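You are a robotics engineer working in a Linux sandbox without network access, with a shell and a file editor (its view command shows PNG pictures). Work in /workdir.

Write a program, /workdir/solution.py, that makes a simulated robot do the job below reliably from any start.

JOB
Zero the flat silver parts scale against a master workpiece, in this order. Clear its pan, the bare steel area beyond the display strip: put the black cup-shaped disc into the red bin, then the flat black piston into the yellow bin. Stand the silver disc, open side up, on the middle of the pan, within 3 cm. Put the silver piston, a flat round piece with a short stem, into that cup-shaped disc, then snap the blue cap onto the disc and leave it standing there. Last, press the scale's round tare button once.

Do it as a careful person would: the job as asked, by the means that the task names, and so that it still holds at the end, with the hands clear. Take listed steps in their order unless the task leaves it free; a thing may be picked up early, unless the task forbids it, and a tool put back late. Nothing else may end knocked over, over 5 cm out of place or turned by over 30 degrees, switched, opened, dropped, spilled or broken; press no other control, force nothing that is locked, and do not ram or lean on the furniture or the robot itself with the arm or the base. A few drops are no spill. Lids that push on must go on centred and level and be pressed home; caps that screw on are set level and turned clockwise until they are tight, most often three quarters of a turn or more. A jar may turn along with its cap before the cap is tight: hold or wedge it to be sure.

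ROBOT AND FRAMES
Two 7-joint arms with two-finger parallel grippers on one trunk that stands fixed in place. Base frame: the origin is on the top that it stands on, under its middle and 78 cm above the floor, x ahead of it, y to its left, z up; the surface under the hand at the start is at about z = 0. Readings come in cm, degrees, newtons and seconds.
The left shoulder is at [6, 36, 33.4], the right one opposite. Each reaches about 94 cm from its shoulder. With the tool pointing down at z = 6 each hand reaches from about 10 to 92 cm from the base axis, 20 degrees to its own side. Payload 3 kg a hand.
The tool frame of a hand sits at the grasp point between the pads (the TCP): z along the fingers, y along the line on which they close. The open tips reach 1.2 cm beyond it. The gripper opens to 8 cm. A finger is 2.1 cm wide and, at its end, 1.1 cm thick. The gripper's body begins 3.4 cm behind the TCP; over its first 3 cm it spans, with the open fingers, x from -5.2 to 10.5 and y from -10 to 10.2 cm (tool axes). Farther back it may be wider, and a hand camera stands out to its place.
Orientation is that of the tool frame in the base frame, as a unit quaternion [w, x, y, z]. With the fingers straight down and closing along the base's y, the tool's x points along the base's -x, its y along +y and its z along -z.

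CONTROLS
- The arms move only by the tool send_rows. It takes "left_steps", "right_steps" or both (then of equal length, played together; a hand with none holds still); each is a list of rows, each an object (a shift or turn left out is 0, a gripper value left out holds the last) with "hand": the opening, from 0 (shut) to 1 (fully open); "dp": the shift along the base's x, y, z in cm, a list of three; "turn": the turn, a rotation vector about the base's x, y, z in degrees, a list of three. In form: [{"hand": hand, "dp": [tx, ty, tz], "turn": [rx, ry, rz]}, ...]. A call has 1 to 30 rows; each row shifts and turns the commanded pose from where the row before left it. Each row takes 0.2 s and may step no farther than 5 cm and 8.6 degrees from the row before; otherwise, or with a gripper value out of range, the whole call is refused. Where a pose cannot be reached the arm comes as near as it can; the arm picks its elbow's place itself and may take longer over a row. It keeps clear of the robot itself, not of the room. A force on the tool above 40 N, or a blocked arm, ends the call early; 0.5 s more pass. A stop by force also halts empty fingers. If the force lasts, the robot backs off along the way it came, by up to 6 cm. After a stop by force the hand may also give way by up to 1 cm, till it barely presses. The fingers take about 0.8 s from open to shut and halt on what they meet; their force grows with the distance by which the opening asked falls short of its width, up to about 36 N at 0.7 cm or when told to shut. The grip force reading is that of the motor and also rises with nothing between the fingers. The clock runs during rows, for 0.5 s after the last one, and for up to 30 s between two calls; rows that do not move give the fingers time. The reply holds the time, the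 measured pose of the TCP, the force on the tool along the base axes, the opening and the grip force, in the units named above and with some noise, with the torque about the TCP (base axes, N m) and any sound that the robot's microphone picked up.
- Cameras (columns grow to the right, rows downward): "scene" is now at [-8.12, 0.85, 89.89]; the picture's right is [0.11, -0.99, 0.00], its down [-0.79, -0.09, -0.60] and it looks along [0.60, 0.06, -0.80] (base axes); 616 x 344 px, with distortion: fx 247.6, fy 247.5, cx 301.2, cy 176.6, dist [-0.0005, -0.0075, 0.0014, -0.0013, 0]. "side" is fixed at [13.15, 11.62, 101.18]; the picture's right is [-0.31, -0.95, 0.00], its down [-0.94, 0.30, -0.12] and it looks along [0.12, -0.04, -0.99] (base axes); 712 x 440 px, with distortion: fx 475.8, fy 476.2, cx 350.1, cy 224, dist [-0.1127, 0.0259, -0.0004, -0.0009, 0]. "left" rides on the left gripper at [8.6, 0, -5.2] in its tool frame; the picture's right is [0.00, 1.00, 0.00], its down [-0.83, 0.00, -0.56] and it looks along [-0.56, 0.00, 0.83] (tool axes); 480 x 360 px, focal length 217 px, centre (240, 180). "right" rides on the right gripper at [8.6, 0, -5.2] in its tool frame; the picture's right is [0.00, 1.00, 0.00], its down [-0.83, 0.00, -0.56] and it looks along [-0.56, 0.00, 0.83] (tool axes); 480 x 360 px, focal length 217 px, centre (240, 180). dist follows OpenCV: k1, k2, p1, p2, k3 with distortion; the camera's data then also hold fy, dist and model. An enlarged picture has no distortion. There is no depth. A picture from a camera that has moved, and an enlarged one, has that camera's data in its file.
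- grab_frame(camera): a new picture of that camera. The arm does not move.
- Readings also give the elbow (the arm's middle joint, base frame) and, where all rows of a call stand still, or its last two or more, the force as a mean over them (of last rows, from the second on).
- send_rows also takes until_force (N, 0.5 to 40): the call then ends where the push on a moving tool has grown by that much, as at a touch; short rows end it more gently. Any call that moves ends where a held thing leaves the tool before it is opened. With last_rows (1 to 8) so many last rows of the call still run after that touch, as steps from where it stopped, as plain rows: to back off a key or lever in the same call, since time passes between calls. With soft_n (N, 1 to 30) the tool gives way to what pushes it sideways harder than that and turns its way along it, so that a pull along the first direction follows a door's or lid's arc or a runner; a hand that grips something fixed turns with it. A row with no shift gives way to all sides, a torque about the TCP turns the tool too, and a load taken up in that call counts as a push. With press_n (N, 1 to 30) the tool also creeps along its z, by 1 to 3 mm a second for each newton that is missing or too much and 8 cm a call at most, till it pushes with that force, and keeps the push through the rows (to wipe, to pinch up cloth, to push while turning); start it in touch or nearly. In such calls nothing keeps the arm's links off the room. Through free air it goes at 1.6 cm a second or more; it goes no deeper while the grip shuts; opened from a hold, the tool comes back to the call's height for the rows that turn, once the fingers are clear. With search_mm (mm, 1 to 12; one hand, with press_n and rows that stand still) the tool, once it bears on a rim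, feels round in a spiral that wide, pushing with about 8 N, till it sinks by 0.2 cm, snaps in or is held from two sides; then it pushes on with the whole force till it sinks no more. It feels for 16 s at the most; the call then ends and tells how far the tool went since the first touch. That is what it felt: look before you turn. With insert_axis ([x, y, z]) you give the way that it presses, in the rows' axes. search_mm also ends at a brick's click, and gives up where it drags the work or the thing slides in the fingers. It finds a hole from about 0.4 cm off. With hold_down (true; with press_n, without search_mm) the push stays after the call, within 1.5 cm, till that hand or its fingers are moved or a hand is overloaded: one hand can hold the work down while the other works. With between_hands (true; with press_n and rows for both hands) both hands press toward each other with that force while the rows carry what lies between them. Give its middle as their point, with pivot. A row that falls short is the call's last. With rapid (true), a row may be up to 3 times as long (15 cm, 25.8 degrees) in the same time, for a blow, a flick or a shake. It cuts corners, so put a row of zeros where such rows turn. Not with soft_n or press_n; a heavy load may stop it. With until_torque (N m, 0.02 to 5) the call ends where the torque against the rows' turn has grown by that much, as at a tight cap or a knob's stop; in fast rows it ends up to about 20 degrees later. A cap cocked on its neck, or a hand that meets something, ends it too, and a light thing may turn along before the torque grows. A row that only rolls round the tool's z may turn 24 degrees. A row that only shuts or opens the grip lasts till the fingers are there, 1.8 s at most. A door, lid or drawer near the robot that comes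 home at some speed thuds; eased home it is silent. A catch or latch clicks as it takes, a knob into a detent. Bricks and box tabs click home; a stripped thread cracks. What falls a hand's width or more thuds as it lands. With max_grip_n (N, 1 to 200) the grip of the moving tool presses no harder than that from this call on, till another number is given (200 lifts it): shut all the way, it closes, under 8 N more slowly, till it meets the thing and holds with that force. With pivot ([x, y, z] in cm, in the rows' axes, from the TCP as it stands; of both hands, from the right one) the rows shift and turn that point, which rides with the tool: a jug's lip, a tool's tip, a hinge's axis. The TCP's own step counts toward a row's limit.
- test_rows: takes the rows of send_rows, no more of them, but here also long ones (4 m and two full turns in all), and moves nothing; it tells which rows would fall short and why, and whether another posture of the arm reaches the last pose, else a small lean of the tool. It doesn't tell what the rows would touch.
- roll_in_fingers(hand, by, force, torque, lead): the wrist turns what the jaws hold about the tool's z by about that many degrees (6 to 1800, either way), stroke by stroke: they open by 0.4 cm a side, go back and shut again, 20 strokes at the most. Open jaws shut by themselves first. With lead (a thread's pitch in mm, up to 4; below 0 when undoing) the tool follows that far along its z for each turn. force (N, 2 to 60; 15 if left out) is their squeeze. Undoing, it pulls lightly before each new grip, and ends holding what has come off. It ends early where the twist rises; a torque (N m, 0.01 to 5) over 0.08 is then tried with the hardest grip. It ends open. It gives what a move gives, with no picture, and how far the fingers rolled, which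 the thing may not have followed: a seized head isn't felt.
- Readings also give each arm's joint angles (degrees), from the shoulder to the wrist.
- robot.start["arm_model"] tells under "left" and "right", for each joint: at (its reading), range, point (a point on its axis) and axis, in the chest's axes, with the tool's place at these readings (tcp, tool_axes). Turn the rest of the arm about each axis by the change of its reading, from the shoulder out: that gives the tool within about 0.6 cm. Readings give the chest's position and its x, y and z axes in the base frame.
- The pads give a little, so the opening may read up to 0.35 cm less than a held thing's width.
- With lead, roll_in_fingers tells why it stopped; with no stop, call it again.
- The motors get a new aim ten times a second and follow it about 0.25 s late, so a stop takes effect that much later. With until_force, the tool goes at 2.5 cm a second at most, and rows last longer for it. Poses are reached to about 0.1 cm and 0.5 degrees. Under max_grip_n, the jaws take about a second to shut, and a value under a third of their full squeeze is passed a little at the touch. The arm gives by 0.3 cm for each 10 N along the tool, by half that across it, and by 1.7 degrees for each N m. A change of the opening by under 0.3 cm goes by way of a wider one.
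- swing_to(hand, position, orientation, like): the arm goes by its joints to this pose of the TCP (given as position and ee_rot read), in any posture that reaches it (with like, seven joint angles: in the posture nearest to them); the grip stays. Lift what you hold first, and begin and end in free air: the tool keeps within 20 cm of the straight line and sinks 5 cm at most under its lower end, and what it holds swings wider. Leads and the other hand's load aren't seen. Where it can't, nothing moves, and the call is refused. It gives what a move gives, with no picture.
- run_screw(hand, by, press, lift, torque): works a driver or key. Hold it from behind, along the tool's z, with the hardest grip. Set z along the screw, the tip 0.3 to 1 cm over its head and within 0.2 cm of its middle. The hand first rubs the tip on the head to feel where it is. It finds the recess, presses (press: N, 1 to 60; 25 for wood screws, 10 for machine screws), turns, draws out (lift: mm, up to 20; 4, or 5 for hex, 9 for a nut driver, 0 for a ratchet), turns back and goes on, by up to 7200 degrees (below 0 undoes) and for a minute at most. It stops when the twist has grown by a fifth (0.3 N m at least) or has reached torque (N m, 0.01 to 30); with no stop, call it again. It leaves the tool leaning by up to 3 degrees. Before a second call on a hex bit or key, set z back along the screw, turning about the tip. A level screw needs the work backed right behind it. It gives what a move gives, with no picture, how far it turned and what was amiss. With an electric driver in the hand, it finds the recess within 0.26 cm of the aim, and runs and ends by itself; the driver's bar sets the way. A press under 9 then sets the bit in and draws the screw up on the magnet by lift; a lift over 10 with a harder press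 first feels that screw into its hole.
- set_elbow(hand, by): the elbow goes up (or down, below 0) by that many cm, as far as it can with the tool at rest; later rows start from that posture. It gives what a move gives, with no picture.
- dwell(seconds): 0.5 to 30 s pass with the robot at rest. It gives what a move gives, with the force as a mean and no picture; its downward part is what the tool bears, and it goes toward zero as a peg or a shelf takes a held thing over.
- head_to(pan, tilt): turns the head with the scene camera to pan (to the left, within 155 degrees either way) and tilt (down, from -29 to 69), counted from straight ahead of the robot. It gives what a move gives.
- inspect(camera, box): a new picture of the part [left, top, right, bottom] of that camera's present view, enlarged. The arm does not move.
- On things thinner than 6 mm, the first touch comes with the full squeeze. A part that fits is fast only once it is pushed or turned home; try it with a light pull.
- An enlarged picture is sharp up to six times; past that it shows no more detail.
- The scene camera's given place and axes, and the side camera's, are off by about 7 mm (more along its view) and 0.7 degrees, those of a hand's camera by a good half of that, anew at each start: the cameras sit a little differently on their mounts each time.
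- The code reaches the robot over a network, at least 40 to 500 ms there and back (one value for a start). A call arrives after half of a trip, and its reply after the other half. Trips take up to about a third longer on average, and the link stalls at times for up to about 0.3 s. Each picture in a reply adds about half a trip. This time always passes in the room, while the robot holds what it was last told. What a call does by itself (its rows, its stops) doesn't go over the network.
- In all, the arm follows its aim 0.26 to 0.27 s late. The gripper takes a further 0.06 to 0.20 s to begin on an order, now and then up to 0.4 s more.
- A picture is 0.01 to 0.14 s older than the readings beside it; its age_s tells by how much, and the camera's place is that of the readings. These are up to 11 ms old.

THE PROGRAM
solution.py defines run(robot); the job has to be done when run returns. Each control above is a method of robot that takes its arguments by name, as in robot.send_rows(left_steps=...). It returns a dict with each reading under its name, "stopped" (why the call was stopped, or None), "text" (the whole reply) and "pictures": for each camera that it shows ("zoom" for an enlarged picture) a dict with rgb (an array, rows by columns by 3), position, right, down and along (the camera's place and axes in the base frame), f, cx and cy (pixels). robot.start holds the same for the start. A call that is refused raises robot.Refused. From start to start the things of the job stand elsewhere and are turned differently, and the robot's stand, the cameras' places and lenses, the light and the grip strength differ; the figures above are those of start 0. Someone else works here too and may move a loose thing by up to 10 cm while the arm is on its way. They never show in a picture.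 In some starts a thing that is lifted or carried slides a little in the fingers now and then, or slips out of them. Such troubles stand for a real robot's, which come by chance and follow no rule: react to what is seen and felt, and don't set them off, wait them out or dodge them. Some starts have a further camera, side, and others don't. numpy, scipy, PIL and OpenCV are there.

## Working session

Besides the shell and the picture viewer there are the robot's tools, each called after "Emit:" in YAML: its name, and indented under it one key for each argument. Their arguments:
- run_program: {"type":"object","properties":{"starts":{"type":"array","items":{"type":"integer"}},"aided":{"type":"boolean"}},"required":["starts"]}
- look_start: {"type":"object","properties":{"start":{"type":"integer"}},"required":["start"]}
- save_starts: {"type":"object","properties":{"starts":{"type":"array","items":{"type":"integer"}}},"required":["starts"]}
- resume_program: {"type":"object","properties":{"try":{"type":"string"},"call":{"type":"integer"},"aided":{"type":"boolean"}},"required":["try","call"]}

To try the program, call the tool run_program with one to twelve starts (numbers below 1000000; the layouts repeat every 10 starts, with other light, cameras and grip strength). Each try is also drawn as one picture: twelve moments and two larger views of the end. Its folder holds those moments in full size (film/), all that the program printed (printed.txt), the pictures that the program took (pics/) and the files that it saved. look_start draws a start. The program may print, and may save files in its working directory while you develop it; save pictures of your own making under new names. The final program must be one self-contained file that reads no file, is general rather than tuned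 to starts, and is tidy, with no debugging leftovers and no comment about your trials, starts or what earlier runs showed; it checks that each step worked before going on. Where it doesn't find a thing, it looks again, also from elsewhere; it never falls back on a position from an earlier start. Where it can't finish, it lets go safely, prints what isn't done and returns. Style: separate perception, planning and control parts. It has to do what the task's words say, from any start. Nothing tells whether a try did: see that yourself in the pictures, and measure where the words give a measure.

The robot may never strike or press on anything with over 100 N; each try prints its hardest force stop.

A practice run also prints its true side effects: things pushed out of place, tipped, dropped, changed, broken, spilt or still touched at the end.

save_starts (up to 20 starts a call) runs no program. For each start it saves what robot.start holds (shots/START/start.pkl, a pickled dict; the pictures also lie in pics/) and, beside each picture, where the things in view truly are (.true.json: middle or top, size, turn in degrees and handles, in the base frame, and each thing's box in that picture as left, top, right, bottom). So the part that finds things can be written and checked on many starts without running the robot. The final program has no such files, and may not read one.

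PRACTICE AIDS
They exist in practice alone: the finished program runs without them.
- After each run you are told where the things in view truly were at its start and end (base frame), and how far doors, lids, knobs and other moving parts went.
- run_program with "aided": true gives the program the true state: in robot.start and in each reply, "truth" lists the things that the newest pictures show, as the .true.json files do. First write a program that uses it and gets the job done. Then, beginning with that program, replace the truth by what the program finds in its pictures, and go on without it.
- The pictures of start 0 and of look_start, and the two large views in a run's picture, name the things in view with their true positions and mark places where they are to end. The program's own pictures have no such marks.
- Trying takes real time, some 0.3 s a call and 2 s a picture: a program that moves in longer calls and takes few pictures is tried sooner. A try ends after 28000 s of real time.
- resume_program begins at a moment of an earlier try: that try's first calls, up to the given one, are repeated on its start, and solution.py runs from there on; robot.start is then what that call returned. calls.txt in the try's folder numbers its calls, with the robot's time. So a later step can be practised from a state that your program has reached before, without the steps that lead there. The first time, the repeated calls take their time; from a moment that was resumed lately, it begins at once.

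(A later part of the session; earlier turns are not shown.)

```bash
cd /workdir && cat src/d_ctrl.py | sed -n 420,780p
```

```text
        self.arm.grip(grasp.opening)
        self.travel(grasp.pose.backed(HOVER), onward=grasp.pose)
        self.close_on(grasp)
        self.arm.load = grasp.load

    def approach(self, grasp, short, step):
        """Go in along the tool to `short` before the grasp, minding what the hand meets."""
        goal = grasp.pose.backed(short)
        if self.arm.ease([goal], 4, step) and self.arm.point[2] > goal.point[2] + 0.2:
            self.world.unreached.append((grasp.side, goal))
            self.back_off(grasp, f"the hand met something on its way to the {grasp.load.name}")

    def close_on(self, grasp):
        """Go in to the grasp, shut the fingers, and check that they hold something of the right width."""
        self.approach(grasp, 0, step=0.25)
        self.arm.grip(0)
        LOG("gripped", grasp.load.name, self.arm.opening, (self.arm.point - grasp.pose.point).round(2))
        if abs(self.arm.opening - grasp.load.width + 0.1) > 0.35:
            self.arm.grip(grasp.opening)
            self.back_off(grasp, f"the fingers did not get hold of the {grasp.load.name}")

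    def back_off(self, grasp, reason):
        self.arm.move(grasp.pose.backed(HOVER))
        raise Setback(reason)

    def measure_load(self, also=np.zeros((0, 3))):
        """See how the part sits in the fingers, in a picture that also holds these points; gives the picture."""
        arm, name = self.arm, self.arm.load.name
        shape, (foot, axis) = SHAPES[name], arm.held()
        picture = arm.close_up(np.vstack([shape.hull(foot, 0.5), shape.hull(foot - MOST_SLIDE * axis), also])).picture
        view = arm.view(picture, with_load=False)
        seen = fit_round(view, shape, foot, axis, slack=1.4, depth=1.2, tilts=[arm.axes[:, 1]])
        DUMP("load", name, picture, arm.mount, arm.point, arm.axes, arm.opening, foot, axis)  # LOG
        LOG("load", name, ((seen.foot - foot) @ arm.axes).round(2), round(seen.tilt, 1), round(seen.score, 2))
        if seen.score < shape.least_score - 0.07:
            raise Setback(f"cannot see how the {name} sits in the fingers")
        arm.load = replace(arm.load, foot=(seen.foot - arm.point) @ arm.axes, axis=seen.axis @ arm.axes)
        return picture

    def carry(self, spots, above=MOST_SLIDE + 0.3, tilt=0):
        """Bring the load to a height over the best of the spots; gives the pose in which it would rest there."""
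        arm = self.arm
        for _ in range(ATTEMPTS):
            _, pose = plan_release(arm.side, self.world, arm.load, spots, arm.pose.yaw, tilt)
            if pose is None:
                break
            if self.reach(pose.shifted(above * UP), min(arm.point[2], pose.point[2]) + 0.7, pose):
                return pose
        raise Setback(f"there is no room to put the {arm.load.name} down")

    def let_go(self):
        arm = self.arm
        arm.load = None
        arm.grip(arm.opening + 1.0)
        arm.move(arm.pose.backed(3))

    def set_down(self, pose):
        """Lower the load until it rests on something, a little below the pose at most, and let go."""
        arm = self.arm
        if not arm.feel(pose.point + 0.8 * UP - arm.point, 3, step=0.3):
            arm.feel(-1.1 * UP, 3)
        LOG("set down", (arm.point - pose.point).round(2), pose)
        name, foot = arm.load.name, arm.held()[0]
        if arm.point[2] > pose.point[2] + MOST_SLIDE + 0.2:
            self.world.taken.append(foot)
            arm.move(arm.pose.shifted(1.5 * UP))
            raise Setback(f"the {name} met something on its way down")
        self.world.parts[name] = np.r_[foot[:2], self.world.floor(foot)]
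        self.let_go()

    def put_aside(self, tilt=20):
        """Stand whatever is held on the nearest free place."""
        if self.arm.load:
            self.set_down(self.carry(free_spots(self.world, self.arm.held()[0]), tilt=tilt))

    def insert(self, name):
        """Take a part to the silver disc, lead it into the bore, and let go."""
        world, disc, depth = self.world, SHAPES["silver disc"], ENTRIES[name].depth

        def spots():
            return [(0.0, world.parts["silver disc"] + disc.height * UP)]

        self.take(name, spots)
        arm = self.arm
        for _ in range(ATTEMPTS):
            pose, cup = self.carry(spots()), world.parts["silver disc"]
            picture = self.measure_load(also=cup + tube_points(3.0, 2, 2.5))
            seen = fit_round(arm.view(picture), disc, cup, slack=1.3)
            LOG("cup", (seen.foot - cup).round(3), round(seen.score, 2))
            if seen.score < disc.least_score - 0.1:
                world.taken.append(world.forget("silver disc"))
                raise Setback("the silver disc is no longer in its place")
            world.parts["silver disc"], mouth = seen.foot, seen.foot + disc.height * UP
            way = plan_entry(arm.side, world, arm.load, mouth, pose.yaw)
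            arm.move(way[0])
            blocked = arm.ease(way, 3.5, step=0.14)
            foot = arm.held()[0]
            LOG("entry", name, round(way[0].pitch - way[-1].pitch), (foot - mouth).round(2), arm.readings["stopped"] and arm.readings["stopped"][:18])
            fingers_allow = arm.load.foot @ -arm.load.axis - FINGER_TIP + 0.05
            if self.heard("snap") or mouth[2] - foot[2] > (0.55 if blocked else 0.3) * min(depth, fingers_allow):
                world.parts["silver disc"] = np.r_[foot[:2], cup[2]]
                return self.let_go()
            arm.move(arm.pose.shifted(1.2 * UP))
        raise Setback(f"the {name} does not go into the silver disc")

    def rest_fingers_over(self, point, opening=0):
        """Bring the fingers over a point that they are to press; gives the pose in which they would touch it."""
        side, pose = plan_press(self.world, point, opening, self.side_costs())
        if pose is None:
            raise Setback("there is no room to press")
        self.use(side)
        self.arm.grip(4)
        self.travel(pose.backed(HOVER), onward=pose)
        return pose

    # ---- the steps of the job ----

    def look_round(self):
        """Raise both hands, park the left one, and find everything."""
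        for side in ("right", "left"):
            self.arm = self.arms[side]
            self.arm.move(self.arm.pose.raised_to(32))
        self.use("right")
        self.search(["blue cap", "black disc", "black piston", "silver disc", "silver piston"])

    def is_in_bin(self, name, colour):
        """Look for the part in the bin and, if it is not seen there, wherever it is."""
        world, lost_at = self.world, self.arm.point
        self.look_from_above(world.bins[colour].middle, distance=15)
        self.watch_fixtures()
        place, foot = world.bins[colour], world.forget(name)
        if foot is not None:
            foot = self.sight(name, foot, slack=2.0)
        if foot is None:
            foot = black_thing_in_bin(self.arm.close_up(place.middle + tube_points(9, 0, BIN_TOP)), place)
        if foot is None:
            self.search([name], near=lost_at)
        else:
            world.parts[name] = foot
        return world.bins[colour].covers(world.parts[name], BIN_HALF, -0.5)

    def put_in_bin(self, name, colour):
        """Set a black part down in its bin, and look that it is there."""
        world = self.world

        def spots():
            return bin_spots(world.bins[colour])

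        may_be_in = name not in world.parts or world.bins[colour].covers(world.parts[name], BIN_HALF)
        if may_be_in and self.is_in_bin(name, colour):
            return
        self.take(name, spots, tilt=20)
        for _ in range(ATTEMPTS):
            planned = world.bins[colour].middle
            pose = self.carry(spots(), BIN_TOP + MOST_SLIDE + 0.3, tilt=20)
            if not self.watch_fixtures() and flat_distance(planned, world.bins[colour].middle) < 1.0:
                LOG("bin pose", pose, self.arm.side)
                self.set_down(pose)
                if self.is_in_bin(name, colour):
                    return
                break
        raise Setback(f"the {name} is not in the {colour} bin")

    def disc_is_on_pan(self, within):
        """Look whether the silver disc stands on the middle of the pan."""
        self.locate("silver disc", near=self.world.pan_middle())
        self.watch_fixtures()
        off = flat_distance(self.world.parts["silver disc"], self.world.pan_middle())
        return off < within and "silver disc" not in self.world.tipped

    def stand_disc(self):
        """Stand the silver disc on the middle of the pan, and look that it is there."""
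        world = self.world

        def spots():
            return [(0.0, world.pan_middle())]

        self.take("silver disc", spots)
        for _ in range(ATTEMPTS):
            pose = self.carry(spots())
            self.measure_load()
            if not self.watch_fixtures() and abs(self.arm.load.upright_pitch - pose.pitch) < 6:
                self.set_down(self.arm.load.pose_for(world.pan_middle(), pose.yaw, pose.pitch))
                if self.disc_is_on_pan(1.5):
                    return
                break
        raise Setback("the silver disc is not on the middle of the pan")

    def keep_disc_on_pan(self):
        if not self.disc_is_on_pan(2.0):
            self.stand_disc()

    def look_on_disc(self, name, most_sunk):
        """Note the part's place if it lies on the silver disc's rim."""
        rim = self.world.parts["silver disc"] + SHAPES["silver disc"].height * UP
        view = self.arm.close_up(SHAPES[name].hull(rim, 1.5))
        seen = fit_round(view, SHAPES[name], rim - 0.2 * UP, slack=1.8, depth=0.5, tilts=np.eye(3)[:2])
        LOG("on disc", name, (seen.foot - rim).round(2), round(seen.tilt, 1), round(seen.score, 2))
        if seen.score > SHAPES[name].least_score + 0.05 and seen.foot[2] > rim[2] - most_sunk:
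            self.world.parts[name] = seen.foot
            return seen
        return None

    def press_into_bore(self):
        """Press one finger into the silver disc; gives how far over the disc's foot its tip came to rest."""
        cup, disc = self.world.parts["silver disc"], SHAPES["silver disc"]
        pose = self.rest_fingers_over(cup + disc.height * UP, opening=4)
        arm = self.arm
        arm.move(pose.backed(2.2))
        arm.ease([pose.backed(-1.1)], 3)
        if arm.point[2] < pose.point[2] + 1.0:
            arm.ease([pose.backed(-1.1)], 30)
        height = disc.height + arm.point[2] - pose.point[2]
        LOG("poked", height.round(2), arm.reading("wrist_force"))
        arm.move(pose.backed(3))
        return height

    def piston_is_seated(self):
        """Look whether the piston lies on the disc's floor. Where that is not seen, feel for its stem,
        which also presses down a piston that has jammed in the bore at a slant."""
        for _ in range(ATTEMPTS):
            self.keep_disc_on_pan()
            cup = self.world.parts["silver disc"]
            seen = fit_round(self.arm.close_up(SHAPES["silver disc"].hull(cup, 0.2)), SEATED_PISTON, cup, slack=0.15)
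            LOG("seated", (seen.foot - cup).round(2), round(seen.score, 2))
            if seen.score > SEATED_PISTON.least_score:
                return True
            if self.look_on_disc("silver piston", 0.25):
                return False
            proud = self.press_into_bore() - SEATED_PISTON.face[1]
            if proud < 0.12:
                return proud > -0.2
        return False

    def put_piston_in(self):
        """Put the silver piston into the disc, unless it has already fallen in, and check it."""
        if {"silver piston", "silver disc"} <= set(self.world.parts) or not self.piston_is_seated():
            self.insert("silver piston")
            if not self.piston_is_seated():
                raise Setback("the silver piston does not lie in the disc")

    def cap_is_seated(self):
        """Look whether the cap lies level and centred on the disc, with its plug in the bore."""
        world = self.world
        if "silver disc" in world.parts:
            self.look_from_above(world.parts["silver disc"] + 3 * UP)
            seen = self.look_on_disc("blue cap", 0.8)
            if seen:
                sunk = seen.foot[2] - world.parts["silver disc"][2] < CAP_SEAT + 0.25
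                if sunk and seen.tilt < 3.5:
                    world.parts["silver disc"] = np.r_[seen.foot[:2], world.parts["silver disc"][2]]
                return sunk and seen.tilt < 3.5
        if not self.heard("snap"):
            self.keep_disc_on_pan()
        return False

    def snap_cap_on(self):
        """Lay the cap on the disc, press it till it is heard to snap, and look that it sits.
        Once it has snapped it is not taken again, for the disc would come with it."""
        name, world = "blue cap", self.world
        untouched = {name, "silver disc"} <= set(world.parts) and world.parts[name][2] < CAP_SEAT
        if not self.heard("snap") and (untouched or not self.cap_is_seated()):
            self.insert(name)
            if not self.cap_is_seated():
                raise Setback("the blue cap does not lie flat on the disc")
        pose = self.rest_fingers_over(world.parts["silver disc"] + (CAP_SEAT + SHAPES[name].height) * UP)
        arm = self.arm
        arm.grip(0)
        arm.move(pose.shifted(0.6 * UP))
        for force in (16, 24, 32):
            if not arm.feel(-2.0 * UP, force) or self.heard("snap"):
                break
        LOG("pressed", force, (arm.point - pose.point).round(2), arm.reading("wrist_force"), arm.sounds)
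        arm.move(pose.backed(3))
        arm.grip(5)
        if not self.cap_is_seated() or not self.heard("snap"):
            raise Setback("the blue cap has not snapped on")

    def scale_reads_zero(self):
        display = self.world.scale.point(DISPLAY, SCALE_TOP)
        self.look_from_above(display, distance=12)
        self.watch_fixtures()
        return display_reads_zero(self.arm.close_up(display + tube_points(4, 0, 0)), self.world.scale)

    def press_tare(self):
        """Press the tare button in one light stroke, never again once it has clicked, and read the display."""
        world, name = self.world, "tare button"
        if not self.tare_clicked:
            button = world.scale.point(TARE_BUTTON, SCALE_TOP)
            pose = self.rest_fingers_over(button + SHAPES[name].height * UP)
            if self.arm.mount is None:
                self.calibrate()
                self.travel(pose.backed(HOVER))
            arm, foot = self.arm, self.sight(name, button)
            if foot is None:
                world.scale = None
                raise Setback("the tare button is not where it was seen")
            pose = pose.shifted(foot - button)
            arm.grip(0)
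            arm.move(pose.shifted(1.2 * UP))
            arm.move(pose.shifted(0.6 * UP))
            arm.sounds.clear()
            arm.send([{"dp": [0, 0, -0.05]}] * 26 + [{"dp": [0, 0, 0.3]}] * 2, until_force=2.5, last_rows=2)
            LOG("tare", arm.readings["stopped"], arm.sounds, (arm.point - pose.point).round(2))
            self.tare_clicked = any("click" in line for line in arm.sounds)
            arm.move(pose.backed(3))
            arm.grip(6)
        if not self.scale_reads_zero():
            raise Setback("the scale does not read zero")

    # ---- the whole job ----

    def attempt(self, step):
        """Do a step, trying again after setbacks; tells whether it was done."""
        for _ in range(ATTEMPTS):
            try:
                if step != self.look_round and self.world.missing():
                    self.search()
                self.put_aside()
                step()
                return True
            except Setback as setback:
                print(f"Setback: {setback}.")
                LOG("SETBACK", setback, self.arm.point, self.arm.readings["clock"])
        return False

    def lower_and_let_go(self):
        if self.arm.load:
            self.arm.feel(-self.arm.held()[0][2] * UP, 3, step=0.3)
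            self.let_go()

    def withdraw(self):
        """Let go of whatever is still held and take the hand clear."""
        for action in (self.put_aside, self.lower_and_let_go, self.park):
            try:
                action()
            except Setback as setback:
                print(f"While withdrawing: {setback}.")

    def run(self):
        """Do the steps in their order, as far as they succeed, and tell what is left."""
        steps = (("look round", self.look_round),
                 ("put the black disc into the red bin", lambda: self.put_in_bin("black disc", "red")),
                 ("put the black piston into the yellow bin", lambda: self.put_in_bin("black piston", "yellow")),
                 ("stand the silver disc on the pan", self.stand_disc),
                 ("put the silver piston into the disc", self.put_piston_in),
                 ("snap the blue cap on", self.snap_cap_on),
                 ("press the tare button", self.press_tare))
        undone = [text for text, _ in itertools.dropwhile(lambda step: self.attempt(step[1]), steps)]
        self.withdraw()
        print(f"Not done: {'; '.join(undone)}." if undone else "Done.")


def run(robot):
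    Job(robot).run()
```

```bash
cd /workdir && grep -vE "^J " runs/056_start138/log.txt | sed -n 20,50p | cut -c1-520; echo ...; grep -nE "no way|^plan|bin pose|UNWIND" runs/056_start138/log.txt | cut -c1-300; echo; grep -nE "^plan|bin pose|TEST" runs/056_start128/log.txt | cut -c1-300
```

```text
bin pose Pose(point=array([23.27540742, 18.04399281,  3.44555243]), yaw=(100.0), pitch=(-9.91165295260273)) right
set down [ 0.   -0.04 -0.24] Pose(point=array([23.27540742, 18.04399281,  3.44555243]), yaw=(100.0), pitch=(-9.91165295260273))
follow red (23.8,18.7,203) 1.0 0.0
scale (-3.8,-32.9,3) 0.0 0.05
sight black disc [23.22 18.39  0.3 ] -> [23.14 18.06  0.3 ] 0.7
plan black piston ('left', Pose(point=array([22.78443858, -4.52304752,  3.77      ]), yaw=(-70.0), pitch=(0.0)), 2.6)
calibrated blue cap left [ 0.01 -0.31  0.22] [ 0.37  0.26 -0.08] [0.08 0.16 0.01 0.07 0.12 0.21 0.24]
follow yellow (30.1,-36.4,123) 0.57 0.0
scale (21.4,-7.8,0) 0.63 0.61
sight black piston [22.78 -4.52  1.8 ] -> [23.22 -4.32  1.81] 0.6
sight black piston [23.22 -4.33  1.8 ] -> [23.18 -4.34  1.78] 0.71
gripped black piston 0.65 [-0.02  0.01  0.06]
TEST left Pose(point=array([ 28.20885186, -34.63353889,   2.3299858 ]), yaw=(-50.0), pitch=(0.2567070300818176)) left hand would fall short: row 25 (row 25: the arm would meet the other arm; short by 1.2 cm and 0.0 degrees; another posture of the arm reaches the last pose)
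TEST left Pose(point=array([ 28.20885186, -34.63353889,   2.3299858 ]), yaw=(-50.0), pitch=(0.2567070300818176)) left hand would fall short: row 26 (row 26: the arm would meet the other arm; short by 1.2 cm and 0.0 degrees; another posture of the arm reaches the last pose)
TEST left Pose(point=array([ 28.20885186, -34.63353889,   2.3299858 ]), yaw=(-50.0), pitch=(0.2567070300818176)) left hand would fall short: row 24 (row 24: the arm would meet the other arm; short by 1.2 cm and 1.0 degrees; another posture of the arm reaches the last pose)
TEST left Pose(point=array([ 28.20885186, -34.63353889,   2.3299858 ]), yaw=(-50.0), pitch=(0.2567070300818176)) left hand would fall short: row 25 (row 25: the arm would meet the other arm; short by 1.2 cm and 0.0 degrees; another posture of the arm reaches the last pose)
TEST left Pose(point=array([ 28.20885186, -34.63353889,   2.3299858 ]), yaw=(-50.0), pitch=(0.2567070300818176)) left hand would fall short: row 26 (row 26: the arm would meet the other arm; short by 1.0 cm and 0.0 degrees; another posture of the arm reaches the last pose)
TEST left Pose(point=array([ 28.20885186, -34.63353889,   2.3299858 ]), yaw=(-50.0), pitch=(0.2567070300818176)) left hand would fall short: row 26 (row 26: the arm would meet the other arm; short by 1.2 cm and 0.0 degrees; another posture of the arm reaches the last pose)
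TEST left Pose(point=array([ 28.20885186, -34.63353889,   2.3299858 ]), yaw=(-50.0), pitch=(0.2567070300818176)) left hand would fall short: row 25 (row 25: the arm would meet the other arm; short by 1.3 cm and 1.0 degrees; another posture of the arm reaches the last pose)
TEST left Pose(point=array([ 28.20885186, -34.63353889,   2.3299858 ]), yaw=(-50.0), pitch=(0.2567070300818176)) left hand would fall short: row 25 (row 25: the arm would meet the other arm; short by 1.1 cm and 1.0 degrees; another posture of the arm reaches the last pose)
TEST left Pose(point=array([ 28.20885186, -34.63353889,   2.3299858 ]), yaw=(-50.0), pitch=(0.2567070300818176)) left hand would fall short: row 25 (row 25: the arm would meet the other arm; short by 1.2 cm and 0.0 degrees; another posture of the arm reaches the last pose)
TEST left Pose(point=array([ 28.20885186, -34.63353889,   2.3299858 ]), yaw=(-50.0), pitch=(0.2567070300818176)) left hand would fall short: row 26 (row 26: the arm would meet the other arm; short by 2.1 cm and 0.0 degrees; another posture of the arm reaches the last pose)
TEST left Pose(point=array([ 28.20885186, -34.63353889,   2.3299858 ]), yaw=(-50.0), pitch=(0.2567070300818176)) left hand would fall short: row 26 (row 26: the arm would meet the other arm; short by 1.2 cm and 0.0 degrees; another posture of the arm reaches the last pose)
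TEST left Pose(point=array([ 28.20885186, -34.63353889,   2.3299858 ]), yaw=(-50.0), pitch=(0.2567070300818176)) left hand would fall short: row 23 (row 23: the arm would meet the other arm; short by 2.2 cm and 1.0 degrees; another posture of the arm reaches the last pose)
TEST left Pose(point=array([ 28.20885186, -34.63353889,   2.3299858 ]), yaw=(-50.0), pitch=(0.2567070300818176)) left hand would fall short: row 23 (row 23: the arm would meet the other arm; short by 2.3 cm and 2.0 degrees; another posture of the arm reaches the last pose)
TEST left Pose(point=array([ 28.20885186, -34.63353889,   2.3299858 ]), yaw=(-50.0), pitch=(0.2567070300818176)) left hand would fall short: row 24 (row 24: the arm would meet the other arm; short by 2.4 cm and 1.0 degrees; another posture of the arm reaches the last pose)
TEST left Pose(point=array([ 28.20885186, -34.63353889,   2.3299858 ]), yaw=(-50.0), pitch=(0.2567070300818176)) left hand would fall short: row 24 (row 24: the arm would meet the other arm; short by 2.1 cm and 0.0 degrees; another posture of the arm reaches the last pose)
TEST left Pose(point=array([ 28.20885186, -34.63353889,   2.3299858 ]), yaw=(-50.0), pitch=(0.2567070300818176)) left hand would fall short: row 25 (row 25: the arm would meet the other arm; short by 2.4 cm and 0.0 degrees; another posture of the arm reaches the last pose)
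TEST left Pose(point=array([ 28.20885186, -34.63353889,   2.3299858 ]), yaw=(-50.0), pitch=(0.2567070300818176)) left hand would fall short: row 22, 23 (row 22: the arm would meet the other arm; short by 1.2 cm and 1.0 degrees; another posture of the arm reaches the last pose)
TEST left Pose(point=array([ 28.20885186, -34.63353889,   2.3299858 ]), yaw=(-50.0), pitch=(0.2567070300818176)) left hand would fall short: row 22, 23 (row 22: the arm would meet the other arm; short by 1.2 cm and 1.0 degrees; another posture of the arm reaches the last pose)
TEST left Pose(point=array([ 28.20885186, -34.63353889,   2.3299858 ]), yaw=(-50.0), pitch=(0.2567070300818176)) left hand would fall short: row 23, 24 (row 23: the arm would meet the other arm; short by 1.2 cm and 0.0 degrees; another posture of the arm reaches the last pose)
...
19:plan black disc ('right', Pose(point=array([ 21.5962277 , -13.25030484,   3.9867523 ]), yaw=(60.0), pitch=(-20.0)), 5.8)
44:bin pose Pose(point=array([23.27540742, 18.04399281,  3.44555243]), yaw=(100.0), pitch=(-9.91165295260273)) right
54:plan black piston ('left', Pose(point=array([22.78443858, -4.52304752,  3.77      ]), yaw=(-70.0), pitch=(0.0)), 2.6)
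97:no way Pose(point=array([23.16, -4.31,  3.83]), yaw=(-70.03315048710938), pitch=(0.2567070300818176)) Pose(point=array([ 28.20885186, -34.63353889,   9.2299858 ]), yaw=(-50.0), pitch=(0.2567070300818176))
118:no way Pose(point=array([23.16, -4.31,  3.83]), yaw=(-70.03315048710938), pitch=(0.2567070300818176)) Pose(point=array([ 28.21387189, -34.63064058,   9.2299858 ]), yaw=(-70.0), pitch=(0.2567070300818176))
139:no way Pose(point=array([23.16, -4.31,  3.83]), yaw=(-70.03315048710938), pitch=(0.2567070300818176)) Pose(point=array([ 28.21958045, -34.62963401,   9.2299858 ]), yaw=(-90.0), pitch=(0.2567070300818176))
160:no way Pose(point=array([23.16, -4.31,  3.83]), yaw=(-70.03315048710938), pitch=(0.2567070300818176)) Pose(point=array([ 28.20512586, -34.63797936,   9.2299858 ]), yaw=(-30.0), pitch=(0.2567070300818176))
165:bin pose Pose(point=array([ 26.97302196, -35.6982044 ,   4.29624744]), yaw=(-140.0), pitch=(10.256707030081818)) left
175:plan silver disc ('left', Pose(point=array([14.38295908,  6.24190567,  2.        ]), yaw=(-110.0), pitch=(-5.0)), 5.8)
198:plan silver piston ('left', Pose(point=array([39.18249518,  0.46008311,  2.2567523 ]), yaw=(0.0), pitch=(20.0)), 2.6)
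222:plan blue cap ('left', Pose(point=array([ 31.47360982, -20.13440768,   1.55      ]), yaw=(-60.0), pitch=np.int64(0)), 5.8)

19:plan black disc ('right', Pose(point=array([ 21.78888217, -13.32754076,   3.9867523 ]), yaw=(60.0), pitch=(-20.0)), 5.8)
44:bin pose Pose(point=array([23.53204405, 18.55547102,  3.49623846]), yaw=(90.0), pitch=(-10.208124197394294)) right
54:plan black piston ('left', Pose(point=array([23.04026891, -4.46037477,  3.85694717]), yaw=(-70.0), pitch=(5.0)), 2.6)
81:bin pose Pose(point=array([ 28.4723746 , -34.80399659,   2.33999794]), yaw=(-90.0), pitch=(4.951738236704267)) left
91:plan silver disc ('left', Pose(point=array([14.53632326,  6.53334773,  2.        ]), yaw=(-110.0), pitch=(-5.0)), 5.8)
114:plan silver piston ('left', Pose(point=array([39.75076398,  0.55260997,  2.2567523 ]), yaw=(0.0), pitch=(20.0)), 2.6)
137:plan blue cap ('left', Pose(point=array([ 31.8041443 , -20.33831144,   1.55      ]), yaw=(-90.0), pitch=np.int64(0)), 5.8)
```

```bash
cd /workdir && cat src/a_head.py
```

```text
"""Zero the parts scale against a master workpiece.

The file has four parts: the shapes of the things, perception (pictures in, places out),
planning (places in, hand poses out) and control (the arms and the steps of the job).
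Lengths are in cm, angles in degrees, forces in newtons, places in the base frame.
"""
import itertools
from dataclasses import dataclass, replace

import cv2
import numpy as np
from scipy.optimize import least_squares, minimize
from scipy.signal import correlate
from scipy.spatial.transform import Rotation

UP = np.array([0.0, 0.0, 1.0])


def turned(yaw):
    """The matrix of a turn about the vertical."""
    return Rotation.from_euler("z", yaw, degrees=True).as_matrix()


def flat_distance(a, b):
    return float(np.hypot(a[0] - b[0], a[1] - b[1]))


# ======================================================================================
# Shapes
# ======================================================================================

def circle(radius, centre=(0, 0)):
    angle = np.linspace(0, 2 * np.pi, 120, endpoint=False)
    return np.column_stack([np.cos(angle), np.sin(angle)]) * radius + centre


def oblong(half, corner=0.0, centre=(0, 0)):
    """Evenly spaced points round a rectangle with rounded corners."""
    arc = circle(corner + 1e-3)
    knots = arc + np.sign(np.roll(arc, -1, 0) + arc) * (np.array(half) - corner)
    knots = np.vstack([knots, knots[:1]])
    length = np.r_[0, np.cumsum(np.linalg.norm(np.diff(knots, axis=0), axis=1))]
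    along = np.arange(0, length[-1], 0.05)
    return np.column_stack([np.interp(along, length, knots[:, k]) for k in (0, 1)]) + centre


def box_points(lower, upper, spacing=1.2):
    """Points on the faces of a box."""
    ticks = [np.linspace(a, b, int(np.ceil((b - a) / spacing)) + 1) for a, b in zip(lower, upper)]
    points = np.array(list(itertools.product(*ticks)))
    return points[(np.isclose(points, lower) | np.isclose(points, upper)).any(1)]


def tube_points(radius, bottom, top):
    """Points on the wall of an upright tube."""
    return np.array([(x, y, z) for x, y in circle(radius)[::6]
                     for z in np.linspace(bottom, top, int(np.ceil((top - bottom) / 1.2)) + 1)])


@dataclass(frozen=True)
class Shape:
    """A round thing, measured from the middle of its foot."""
    colour: str
    solids: tuple               # tubes: inner radius, outer radius, bottom, top
    edges: tuple                # circular edges that show from near by: radius, height
    face: tuple                 # a circle on its upper face: radius, height
    marks: tuple = ()           # circular edges that show from afar: radius, height, weight
    underside: tuple = ()       # circular edges that show once it has tipped
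    flanks: bool = False        # whether the straight outlines of its tubes count as edges
    waist: float = 0.0          # the height at which it is widest
    grip_width: float = 0.0
    grip_height: float = 0.0
    tip_height: float = 0.0     # no corner of a finger that takes it goes lower
    usual_lean: float = 20.0    # of the fingers that take it, at most
    least_score: float = 0.47   # of a fit that counts as a sighting

    @property
    def radius(self):
        return max(solid[1] for solid in self.solids)

    @property
    def height(self):
        return max(solid[3] for solid in self.solids)

    @property
    def tipped(self):
        """The shape as it shows when it lies any way up; from afar it is no more than a lump."""
        lump = tuple((share * self.radius, 0.8 * self.radius, 0.14) for share in np.linspace(0.7, 1.15, 10))
        return replace(self, edges=self.edges + self.underside, flanks=True, marks=lump)

    def hull(self, foot, margin=0.0):
        """Points round the thing as it stands there."""
        return foot + tube_points(self.radius + margin, 0, self.height)

    def waist_height(self, axis):
        """How high the middle of its waist is when it lies with its axis this way."""
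        return max(radius * np.hypot(*axis[:2]) + (self.waist - z) * axis[2]
                   for _, radius, *heights in self.solids for z in heights)

    def lying_foot(self, place, axis):
        """Its foot when it lies at this place with its axis this way."""
        return place + self.waist_height(axis) * UP - self.waist * axis


def cup_shape(colour, top, grip_height, least_score):
    return Shape(colour, solids=((0, 2.0, 0, 0.5), (1.5, 2.0, 0, top)),
                 edges=((1.935, top), (1.56, top), (1.995, top - 0.07), (1.5, top - 0.07), (0.4, 0.5)),
                 face=(1.75, top), marks=((1.97, top, 0.55), (1.53, top, 0.45)), underside=((1.935, 0), (1.995, 0.07)),
                 waist=top / 2, grip_width=4.0, grip_height=grip_height, tip_height=0.7, least_score=least_score)


def piston_shape(colour):
    return Shape(colour, solids=((0, 1.43, 0, 0.6), (0, 1.48, 0.26, 0.34), (0, 0.4, 0, 1.55)),
                 edges=((1.365, 0.6), (1.425, 0.535), (1.425, 0.385), (1.47, 0.26), (1.42, 0.07),
                        (0.335, 1.55), (0.4, 1.49)),
                 face=(0.95, 0.6), marks=((1.41, 0.55, 0.75), (0.38, 1.55, 0.25)), underside=((1.365, 0),),
                 waist=0.3, grip_width=0.8, grip_height=1.97, tip_height=0.77, least_score=0.4)


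SHAPES = {
    "black disc": cup_shape("black", top=2.1, grip_height=1.9, least_score=0.47),
    "black piston": piston_shape("black"),
    "silver disc": cup_shape("silver", top=2.5, grip_height=2.0, least_score=0.41),
    "silver piston": piston_shape("silver"),
    "blue cap": Shape("blue", solids=((0, 1.45, 0, 0.4), (0, 2.0, 0.4, 0.8)),
                      edges=((1.935, 0.8), (1.995, 0.735), (2.0, 0.48), (0.45, 0.8)),
                      face=(1.2, 0.8), marks=((1.98, 0.75, 1.0),), underside=((1.39, 0), (1.45, 0.06), (1.935, 0.4)),
                      waist=0.6, grip_width=4.0, grip_height=1.55, tip_height=0.25, usual_lean=10),
    "tare button": Shape("black", solids=((0, 0.9, 0, 0.25),), edges=((0.9, 0.2), (0.9, 0.02)), face=(0.75, 0.25),
                         marks=((0.9, 0.15, 1.0),)),
}
# The silver disc with the silver piston down on its floor; the edges are the piston's.
SEATED_PISTON = Shape("silver", solids=((1.5, 2.0, 0, 2.5), (0, 1.43, 0, 1.1), (0, 0.4, 0, 2.05)),
                      edges=((1.365, 1.1), (1.425, 1.035), (0.335, 2.05), (0.4, 1.99)), face=(0.3, 2.05),
                      least_score=0.4)
BORE_RADIUS = 1.5
CAP_SEAT = 2.1      # the height of the cap's foot over the disc's when it is on

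SCALE_HALF, SCALE_TOP, SCALE_CORNER = (8.35, 7.85), 1.8, 1.7
PAN_MIDDLE, TARE_BUTTON, DISPLAY = (1.8, 0.0), (-6.2, -5.2), (-6.15, 0.0)   # in the scale's frame
DISPLAY_HALF = (1.25, 3.0)
BIN_HALF, BIN_TOP, BIN_LOW_END, BIN_SLOPE_START, BIN_FLOOR = (7.5, 5.0), 5.0, 3.0, 2.3, 0.3
PALLET_HALF, PALLET_TOP, PALLET_HOLE, PALLET_HOLE_RADIUS = (5.75, 9.25), 15.2, (3.15, 6.35), 2.15

CAMERA_PLACE = np.array([8.6, 0.0, -5.2])       # of a hand's camera, in the tool frame
CAMERA_AXES = ((0, 1, 0), (-0.8275, 0, -0.5615), (-0.5615, 0, 0.8275))      # right, down, along
FINGER_TIP = 1.2
PALM = ((-3.2, -10.2, -3.5), (3.2, 10.2, -3.4))


def finger_boxes(opening):
    """Lower and upper corners of the boxes that hold the two fingers, in the tool frame."""
    boxes = []
    for side in (-1, 1):
        for thickness, back, front in ((1.25, -0.9, FINGER_TIP), (2.0, -2.0, -0.7), (2.8, -3.4, -1.8)):
            y = sorted((side * opening / 2, side * (opening / 2 + thickness)))
            boxes.append(((-1.05, y[0], back), (1.05, y[1], front)))
    return boxes


@dataclass(frozen=True)
class Place:
    """Where an oblong thing stands."""
    x: float
    y: float
    yaw: float

    def __repr__(self): return f"({self.x:.1f},{self.y:.1f},{self.yaw:.0f})"  # LOG

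    @property
    def middle(self):
        return np.array([self.x, self.y, 0.0])

    def point(self, local, z=0.0):
        return self.middle + turned(self.yaw) @ [local[0], local[1], z]

    def local(self, points):
        return (points - self.middle) @ turned(self.yaw)

    def covers(self, points, half, margin=0.0):
        return (np.abs(self.local(points)[..., :2]) <= np.add(half, margin)).all(-1)
```

```bash
cd /workdir && sed -n 1,300p src/b_see.py
```

```text
# ======================================================================================
# Perception
# ======================================================================================

class View:
    """A picture without distortion, with its camera. `mount` corrects the camera's given pose
    (shift and rotation vector in its own axes); `hidden` are point sets whose hulls block the view."""

    def __init__(self, picture, mount=np.zeros(6), hidden=()):
        self.picture = picture
        self.rgb = picture["rgb"]
        u, _, vt = np.linalg.svd(np.column_stack([picture[k] for k in ("right", "down", "along")]))
        self.origin = picture["position"] + u @ vt @ mount[:3]
        self.axes = u @ vt @ Rotation.from_rotvec(mount[3:]).as_matrix()
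        self.focal = picture["f"]
        self.centre = np.array([picture["cx"], picture["cy"]]) - 0.5
        self.mount, self.hidden = mount, hidden
        self._clear = None

    def behind(self, screens):
        """The same view with more of it hidden."""
        return View(self.picture, self.mount, [*self.hidden, *screens])

    def coarsened(self, point, pixels_per_cm):
        """The same view with no more than so many pixels to the cm at a point."""
        factor = min(pixels_per_cm / self.pixels_per_cm(point), 1)
        rgb = cv2.resize(self.rgb, None, fx=factor, fy=factor, interpolation=cv2.INTER_AREA)
        lens = {key: factor * self.picture[key] for key in ("f", "cx", "cy")}
        return View({**self.picture, **lens, "rgb": rgb}, self.mount, self.hidden)

    def project(self, points):
        local = np.tensordot(np.asarray(points, float) - self.origin, self.axes, 1)
        return self.centre + self.focal * local[..., :2] / np.maximum(local[..., 2:], 0.1)

    def pixels_per_cm(self, point):
        return self.focal / np.linalg.norm(point - self.origin)

    def clear(self):
        """Zero where the picture is hidden, else one."""
        if self._clear is None:
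            self._clear = np.ones(self.rgb.shape[:2], np.float32)
            for corners in self.hidden:
                hull = cv2.convexHull(self.project(corners).round().astype(np.int32))
                cv2.fillConvexPoly(self._clear, hull, 0)
            self._clear = cv2.erode(self._clear, np.ones((5, 5)), borderValue=0)
        return self._clear

    def sample(self, image, points):
        pixels = np.atleast_2d(self.project(points)).astype(np.float32)
        values = cv2.remap(image, pixels[..., 0], pixels[..., 1], cv2.INTER_LINEAR)
        return values.reshape(np.shape(points)[:-1] + image.shape[2:])

    def sees(self, points):
        return self.sample(self.clear(), points) > 0.99


class Grid:
    """A level raster; its rows run along x and its columns along y."""

    def __init__(self, centre, half, step):
        self.step = step
        self.x, self.y = (np.arange(c - h, c + h + step / 2, step)
                          for c, h in zip(centre, np.broadcast_to(half, 2)))

    def points(self, z=0.0):
        return np.stack(np.broadcast_arrays(self.x[:, None], self.y[None], z), -1)

    def peak(self, scores):
        i, j = np.unravel_index(np.argmax(scores), scores.shape)
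        return float(scores[i, j]), self.x[i], self.y[j]


def edge_field(image, blur):
    """Per pixel, the edge's strength (saturating at one) along twice the angle of its normal."""
    smooth = cv2.GaussianBlur(np.sqrt(image.astype(np.float32) + 4), (0, 0), blur)
    across = cv2.Sobel(smooth, cv2.CV_32F, 1, 0, scale=blur / 8)
    down = cv2.Sobel(smooth, cv2.CV_32F, 0, 1, scale=blur / 8)
    aa, dd, ad = (across ** 2).sum(-1), (down ** 2).sum(-1), (across * down).sum(-1)
    strength = np.sqrt(aa + dd)
    return np.dstack([aa - dd, 2 * ad]) / (strength * (strength + 0.25) + 1e-6)[..., None]


def level_edges(views, grid, z):
    """The edge field that the views show on the level z; sharper views count for more."""
    points = grid.points(z)
    total, weight = np.zeros(points.shape[:2] + (2,), np.float32), np.zeros(points.shape[:2], np.float32)
    for view in views:
        seen = cv2.erode(view.sees(points).astype(np.float32), np.ones((5, 5))) * view.focal ** 2
        if seen.any():
            rows, columns = (np.flatnonzero(seen.any(axis)) for axis in (1, 0))
            part = np.s_[max(rows[0] - 2, 0):rows[-1] + 3, max(columns[0] - 2, 0):columns[-1] + 3]
            shrink = view.pixels_per_cm(points[rows[len(rows) // 2], columns[len(columns) // 2]]) * grid.step
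            image = cv2.GaussianBlur(view.rgb, (0, 0), shrink / 2) if shrink > 1.3 else view.rgb
            total[part] += edge_field(view.sample(image, points[part]), 0.9) * seen[part][..., None]
            weight += seen
    return total / np.maximum(weight, 1)[..., None]


def outline_match(field, grid, outlines, yaw=0.0):
    """For each cell, how well the weighted closed outlines fit the edge field when centred there."""
    reach = int(max(np.linalg.norm(line, axis=1).max() for line, _ in outlines) / grid.step) + 2
    kernel = np.zeros((2 * reach + 1, 2 * reach + 1), np.complex64)
    for line, weight in outlines:
        cells = line @ turned(yaw)[:2, :2].T / grid.step + reach
        tangent = (np.roll(cells, -1, 0) - np.roll(cells, 1, 0)) @ [1j, 1]
        np.add.at(kernel, tuple(cells.round().astype(int).T), -(tangent / abs(tangent)) ** 2 * weight / len(line))
    return correlate(field[..., 0] + 1j * field[..., 1], kernel, "same", "fft").real


def best_place(grid, yaws, scores_at):
    """The place with the best score of all the yaws, and that score."""
    (score, x, y), yaw = max((grid.peak(scores_at(yaw)), yaw) for yaw in yaws)
    return Place(x, y, yaw), score


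def descend(cost, start, steps, tolerance):
    """Minimise a cost by the simplex method."""
    start = np.asarray(start, float)
    simplex = np.vstack([start, start + np.diag(steps)])
    return minimize(cost, start, method="Nelder-Mead",
                    options=dict(initial_simplex=simplex, xatol=tolerance, fatol=np.inf, maxfev=600))


SCALE_OUTLINES = [(oblong(SCALE_HALF, SCALE_CORNER), 0.6), (oblong(DISPLAY_HALF, 0, DISPLAY), 0.25),
                  (circle(SHAPES["tare button"].radius, TARE_BUTTON), 0.15)]


def find_scale(views, centre, reach, yaws=range(-180, 180, 4)):
    """The likeliest place of the scale within `reach` of a centre, and its score."""
    for step in (0.25, 0.1):
        grid = Grid(centre, reach + 12, step)
        field = level_edges(views, grid, SCALE_TOP)
        within = np.hypot(grid.x[:, None] - centre[0], grid.y - centre[1]) <= reach
        place, score = best_place(grid, yaws, lambda yaw: within * outline_match(field, grid, SCALE_OUTLINES, yaw))
        centre, reach, yaws = place.middle, 0.6, place.yaw + np.arange(-3, 3.5)
    return place, score


def find_pallet(views, centre, half):
    """The likeliest place of the pallet on the conveyor, and its score."""
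    outlines = [(oblong(PALLET_HALF), 0.5)]
    outlines += [(circle(PALLET_HOLE_RADIUS, np.multiply(PALLET_HOLE, signs)), 0.125)
                 for signs in itertools.product((-1, 1), repeat=2)]
    grid = Grid(centre, half, 0.25)
    field = level_edges(views, grid, PALLET_TOP)
    return best_place(grid, range(-12, 13, 2), lambda yaw: outline_match(field, grid, outlines, yaw))


def colour_mask(rgb, colour):
    """One where the picture has the colour, else zero."""
    hue, saturation, value = cv2.split(cv2.cvtColor(cv2.GaussianBlur(rgb, (0, 0), 0.8), cv2.COLOR_RGB2HSV))
    middle, spread, least = {"red": (0, 22, 70), "yellow": (48, 17, 80), "blue": (200, 25, 60)}[colour]
    off = np.abs((2.0 * hue - middle + 180) % 360 - 180)
    return ((off < spread) & (saturation > least) & (value > 22)).astype(np.float32)


def filled(mask):
    """The mask without its gaps, holes and bays."""
    closed = cv2.morphologyEx(mask, cv2.MORPH_CLOSE, np.ones((7, 7))).astype(np.uint8)
    outlines, _ = cv2.findContours(closed, cv2.RETR_EXTERNAL, cv2.CHAIN_APPROX_SIMPLE)
    for outline in outlines:
        cv2.fillConvexPoly(closed, cv2.convexHull(outline), 1)
    return closed.astype(np.float32)


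def level_colour(view, grid, colour, levels):
    """One where the view shows the colour on all levels, minus one where it does not, else zero."""
    mask, has, lacks = filled(colour_mask(view.rgb, colour)), False, False
    for z in levels:
        seen, coloured = view.sees(grid.points(z)), view.sample(mask, grid.points(z)) > 0.5
        has, lacks = has | (seen & coloured), lacks | (seen & ~coloured)
    return np.where(lacks, -1, has).astype(np.float32)


def bin_outline(view, place):
    """Where in the picture a bin at this place would be; its low end is at its +x."""
    profile = ((-BIN_HALF[0], 0), (-BIN_HALF[0], BIN_TOP), (BIN_SLOPE_START, BIN_TOP),
               (BIN_HALF[0], BIN_LOW_END), (BIN_HALF[0], 0))
    corners = np.array([(x, y, z) for x, z in profile for y in (-BIN_HALF[1], BIN_HALF[1])])
    pixels = view.project(corners @ turned(place.yaw).T + place.middle)
    hull = cv2.convexHull(np.round(16 * np.clip(pixels, -2000, 2000)).astype(np.int32))
    return cv2.fillConvexPoly(np.zeros(view.rgb.shape[:2], np.uint8), hull, 1, cv2.LINE_8, 4) > 0


def find_bin(view, colour, centre, half):
    """The bin's place, and the share of it that the picture bears out."""
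    grid = Grid(centre, half, 0.4)
    field = level_colour(view, grid, colour, (0.0, BIN_LOW_END))
    cells = Grid((0, 0), 11.2, grid.step).points()

    def scores_at(yaw):
        inside, near = (Place(0, 0, yaw).covers(cells, BIN_HALF, margin) for margin in (0, 1.5))
        return correlate(field, (2.0 * inside - near).astype(np.float32), "same", "fft")

    rough, _ = best_place(grid, np.arange(0.1, 180, 6), scores_at)
    votes = (2 * filled(colour_mask(view.rgb, colour)) - 1) * view.clear()
    fits = [descend(lambda p: -votes[bin_outline(view, Place(*p))].sum(), [rough.x, rough.y, yaw], [1, 1, 6], 0.05)
            for yaw in (rough.yaw, rough.yaw + 180)]
    place = Place(*min(fits, key=lambda fit: fit.fun).x)
    return place, float(field[place.covers(grid.points(), BIN_HALF, -0.5)].sum() * grid.step ** 2
                        / (4 * np.prod(np.subtract(BIN_HALF, 0.5))))


def black_thing_in_bin(view, place):
    """The place of a black thing that lies in the bin, whichever way up, or None. Shadows keep the bin's colour."""
    grid = Grid(place.middle, 9, 0.1)
    points = grid.points(BIN_FLOOR + 0.8)
    rgb = view.sample(cv2.GaussianBlur(view.rgb, (0, 0), 1.2), points).astype(float)
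    past_walls = points + (view.origin - points) * (BIN_LOW_END - points[..., 2:]) / (view.origin[2] - points[..., 2:])
    inside = place.covers(points, BIN_HALF, -0.3) & place.covers(past_walls, BIN_HALF, -0.3) & view.sees(points)
    value = rgb.max(-1)
    black = inside & (rgb.min(-1) > 0.55 * value) & (value * inside.sum() < value[inside].sum())
    blobs = cv2.connectedComponents(cv2.morphologyEx(black.astype(np.uint8), cv2.MORPH_OPEN, np.ones((8, 8))))[1]
    largest = max((blobs == k for k in range(1, blobs.max() + 1)), key=np.sum, default=blobs > 0)
    LOG("dark area", largest.sum() * grid.step ** 2)
    return grid.points(BIN_FLOOR)[largest].mean(0) if largest.sum() * grid.step ** 2 > 2.0 else None


def round_scores(views, shape, grid, floor):
    """For each cell, how much it looks as if the shape stood there on the level `floor`."""
    scores = 0
    for z in {mark[1] for mark in shape.marks}:
        outlines = [(circle(radius), weight) for radius, height, weight in shape.marks if height == z]
        field = level_edges(views, grid, floor + z)
        scores = scores + cv2.dilate(outline_match(field, grid, outlines), np.ones((3, 3)))
    if shape.colour == "blue":
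        blue = level_colour(views[0], grid, "blue", (floor + shape.height,))
        scores = scores + 0.3 * (cv2.blur(blue, (int(shape.radius / grid.step),) * 2) - 1)
    return scores


def peaks(grid, scores, least, apart=2.0, most=4):
    """The best few places of a score map, as (score, x, y)."""
    scores, found = scores.copy(), []
    while len(found) < most and scores.max() > least:
        found.append(grid.peak(cv2.blur(scores, (3, 3))))
        scores[np.hypot(grid.x[:, None] - found[-1][1], grid.y - found[-1][2]) < apart] = -1
    return found


@dataclass(frozen=True)
class Sighting:
    """A round thing as fitted to one picture."""
    foot: np.ndarray
    axis: np.ndarray
    score: float

    @property
    def tilt(self):
        return float(np.degrees(np.arccos(np.clip(self.axis[2], -1, 1))))


def frame_about(axis):
    """A rotation matrix whose third column is the axis."""
    return Rotation.align_vectors([axis], [UP])[0].as_matrix()


def visible_edges(view, shape, foot, frame):
    """Points of the shape's edges, with their tangents, that neither it nor the fingers hide."""
    unit = np.column_stack([circle(1.0), np.zeros(120)])
    points = np.vstack([unit[::1 if radius > 1 else 2] * radius + z * UP for radius, z in shape.edges])
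    tangents, eye = np.cross(UP, points), (view.origin - foot) @ frame
    if shape.flanks:
        for (_, outer, bottom, top), side in itertools.product(shape.solids, (-1, 1)):
            angle = np.arctan2(eye[1], eye[0]) + side * np.arccos(min(outer / np.hypot(*eye[:2]), 1))
            line = [(outer * np.cos(angle), outer * np.sin(angle), z) for z in np.arange(bottom, top, 0.07)]
            points, tangents = np.vstack([points, line]), np.vstack([tangents, [UP] * len(line)])
    sight = eye - points
    sight /= np.linalg.norm(sight, axis=1)[:, None]
    probes = points[:, None] + np.arange(0.15, 4, 0.1)[:, None] * sight[:, None]
    radius, z = np.hypot(probes[..., 0], probes[..., 1]), probes[..., 2]
    shown = view.sees(foot + points @ frame.T)
    for inner, outer, bottom, top in shape.solids:
        shown &= ~((radius > inner + 0.04) & (radius < outer - 0.04) & (z > bottom) & (z < top - 0.04)).any(1)
    return points[shown], tangents[shown]


def edge_pixels(view, points, tangents, foot, frame):
    """Where edge points fall in the picture, and twice the angle of their normals as complex numbers."""
    pixels = view.project(foot + np.stack([points, points + 0.01 * tangents]) @ frame.T)
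    normals = -((pixels[1] - pixels[0]) @ [1, 1j]) ** 2
    return pixels[0], normals / (np.abs(normals) + 1e-12)


def rough_places(view, shape, foot, frame, slack, depth):
    """The best few places within `slack` across the line of sight and `depth` along it, each with its support."""
    ray = foot + shape.face[1] * frame[:, 2] - view.origin
    scale, distance = view.focal / (ray @ view.axes[:, 2]), np.linalg.norm(ray)
    field = edge_field(view.rgb, max(0.025 * scale, 0.8)) @ np.array([1, 1j], np.complex64)
    points, tangents = visible_edges(view, shape, foot, frame)
    rows, columns = (np.arange(n) - n // 2 for n in field.shape)
    within = np.hypot(rows[:, None], columns) < slack * scale
    found, count = [], int(np.ceil(depth / distance / 0.015))
    for stretch in 0.015 * np.arange(-count, count + 1):
        pixels, normals = edge_pixels(view, points, tangents, foot + stretch * ray, frame)
        kernel = np.zeros_like(field)
        np.add.at(kernel, tuple(np.clip(pixels[:, ::-1].round(), 0, np.array(field.shape) - 1).astype(int).T), normals)
        scores = np.where(within, correlate(field, kernel, "same", "fft").real, -np.inf)
        i, j = np.unravel_index(np.argmax(scores), scores.shape)
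        across = view.axes[:, :2] @ [columns[j], rows[i]] / scale
```

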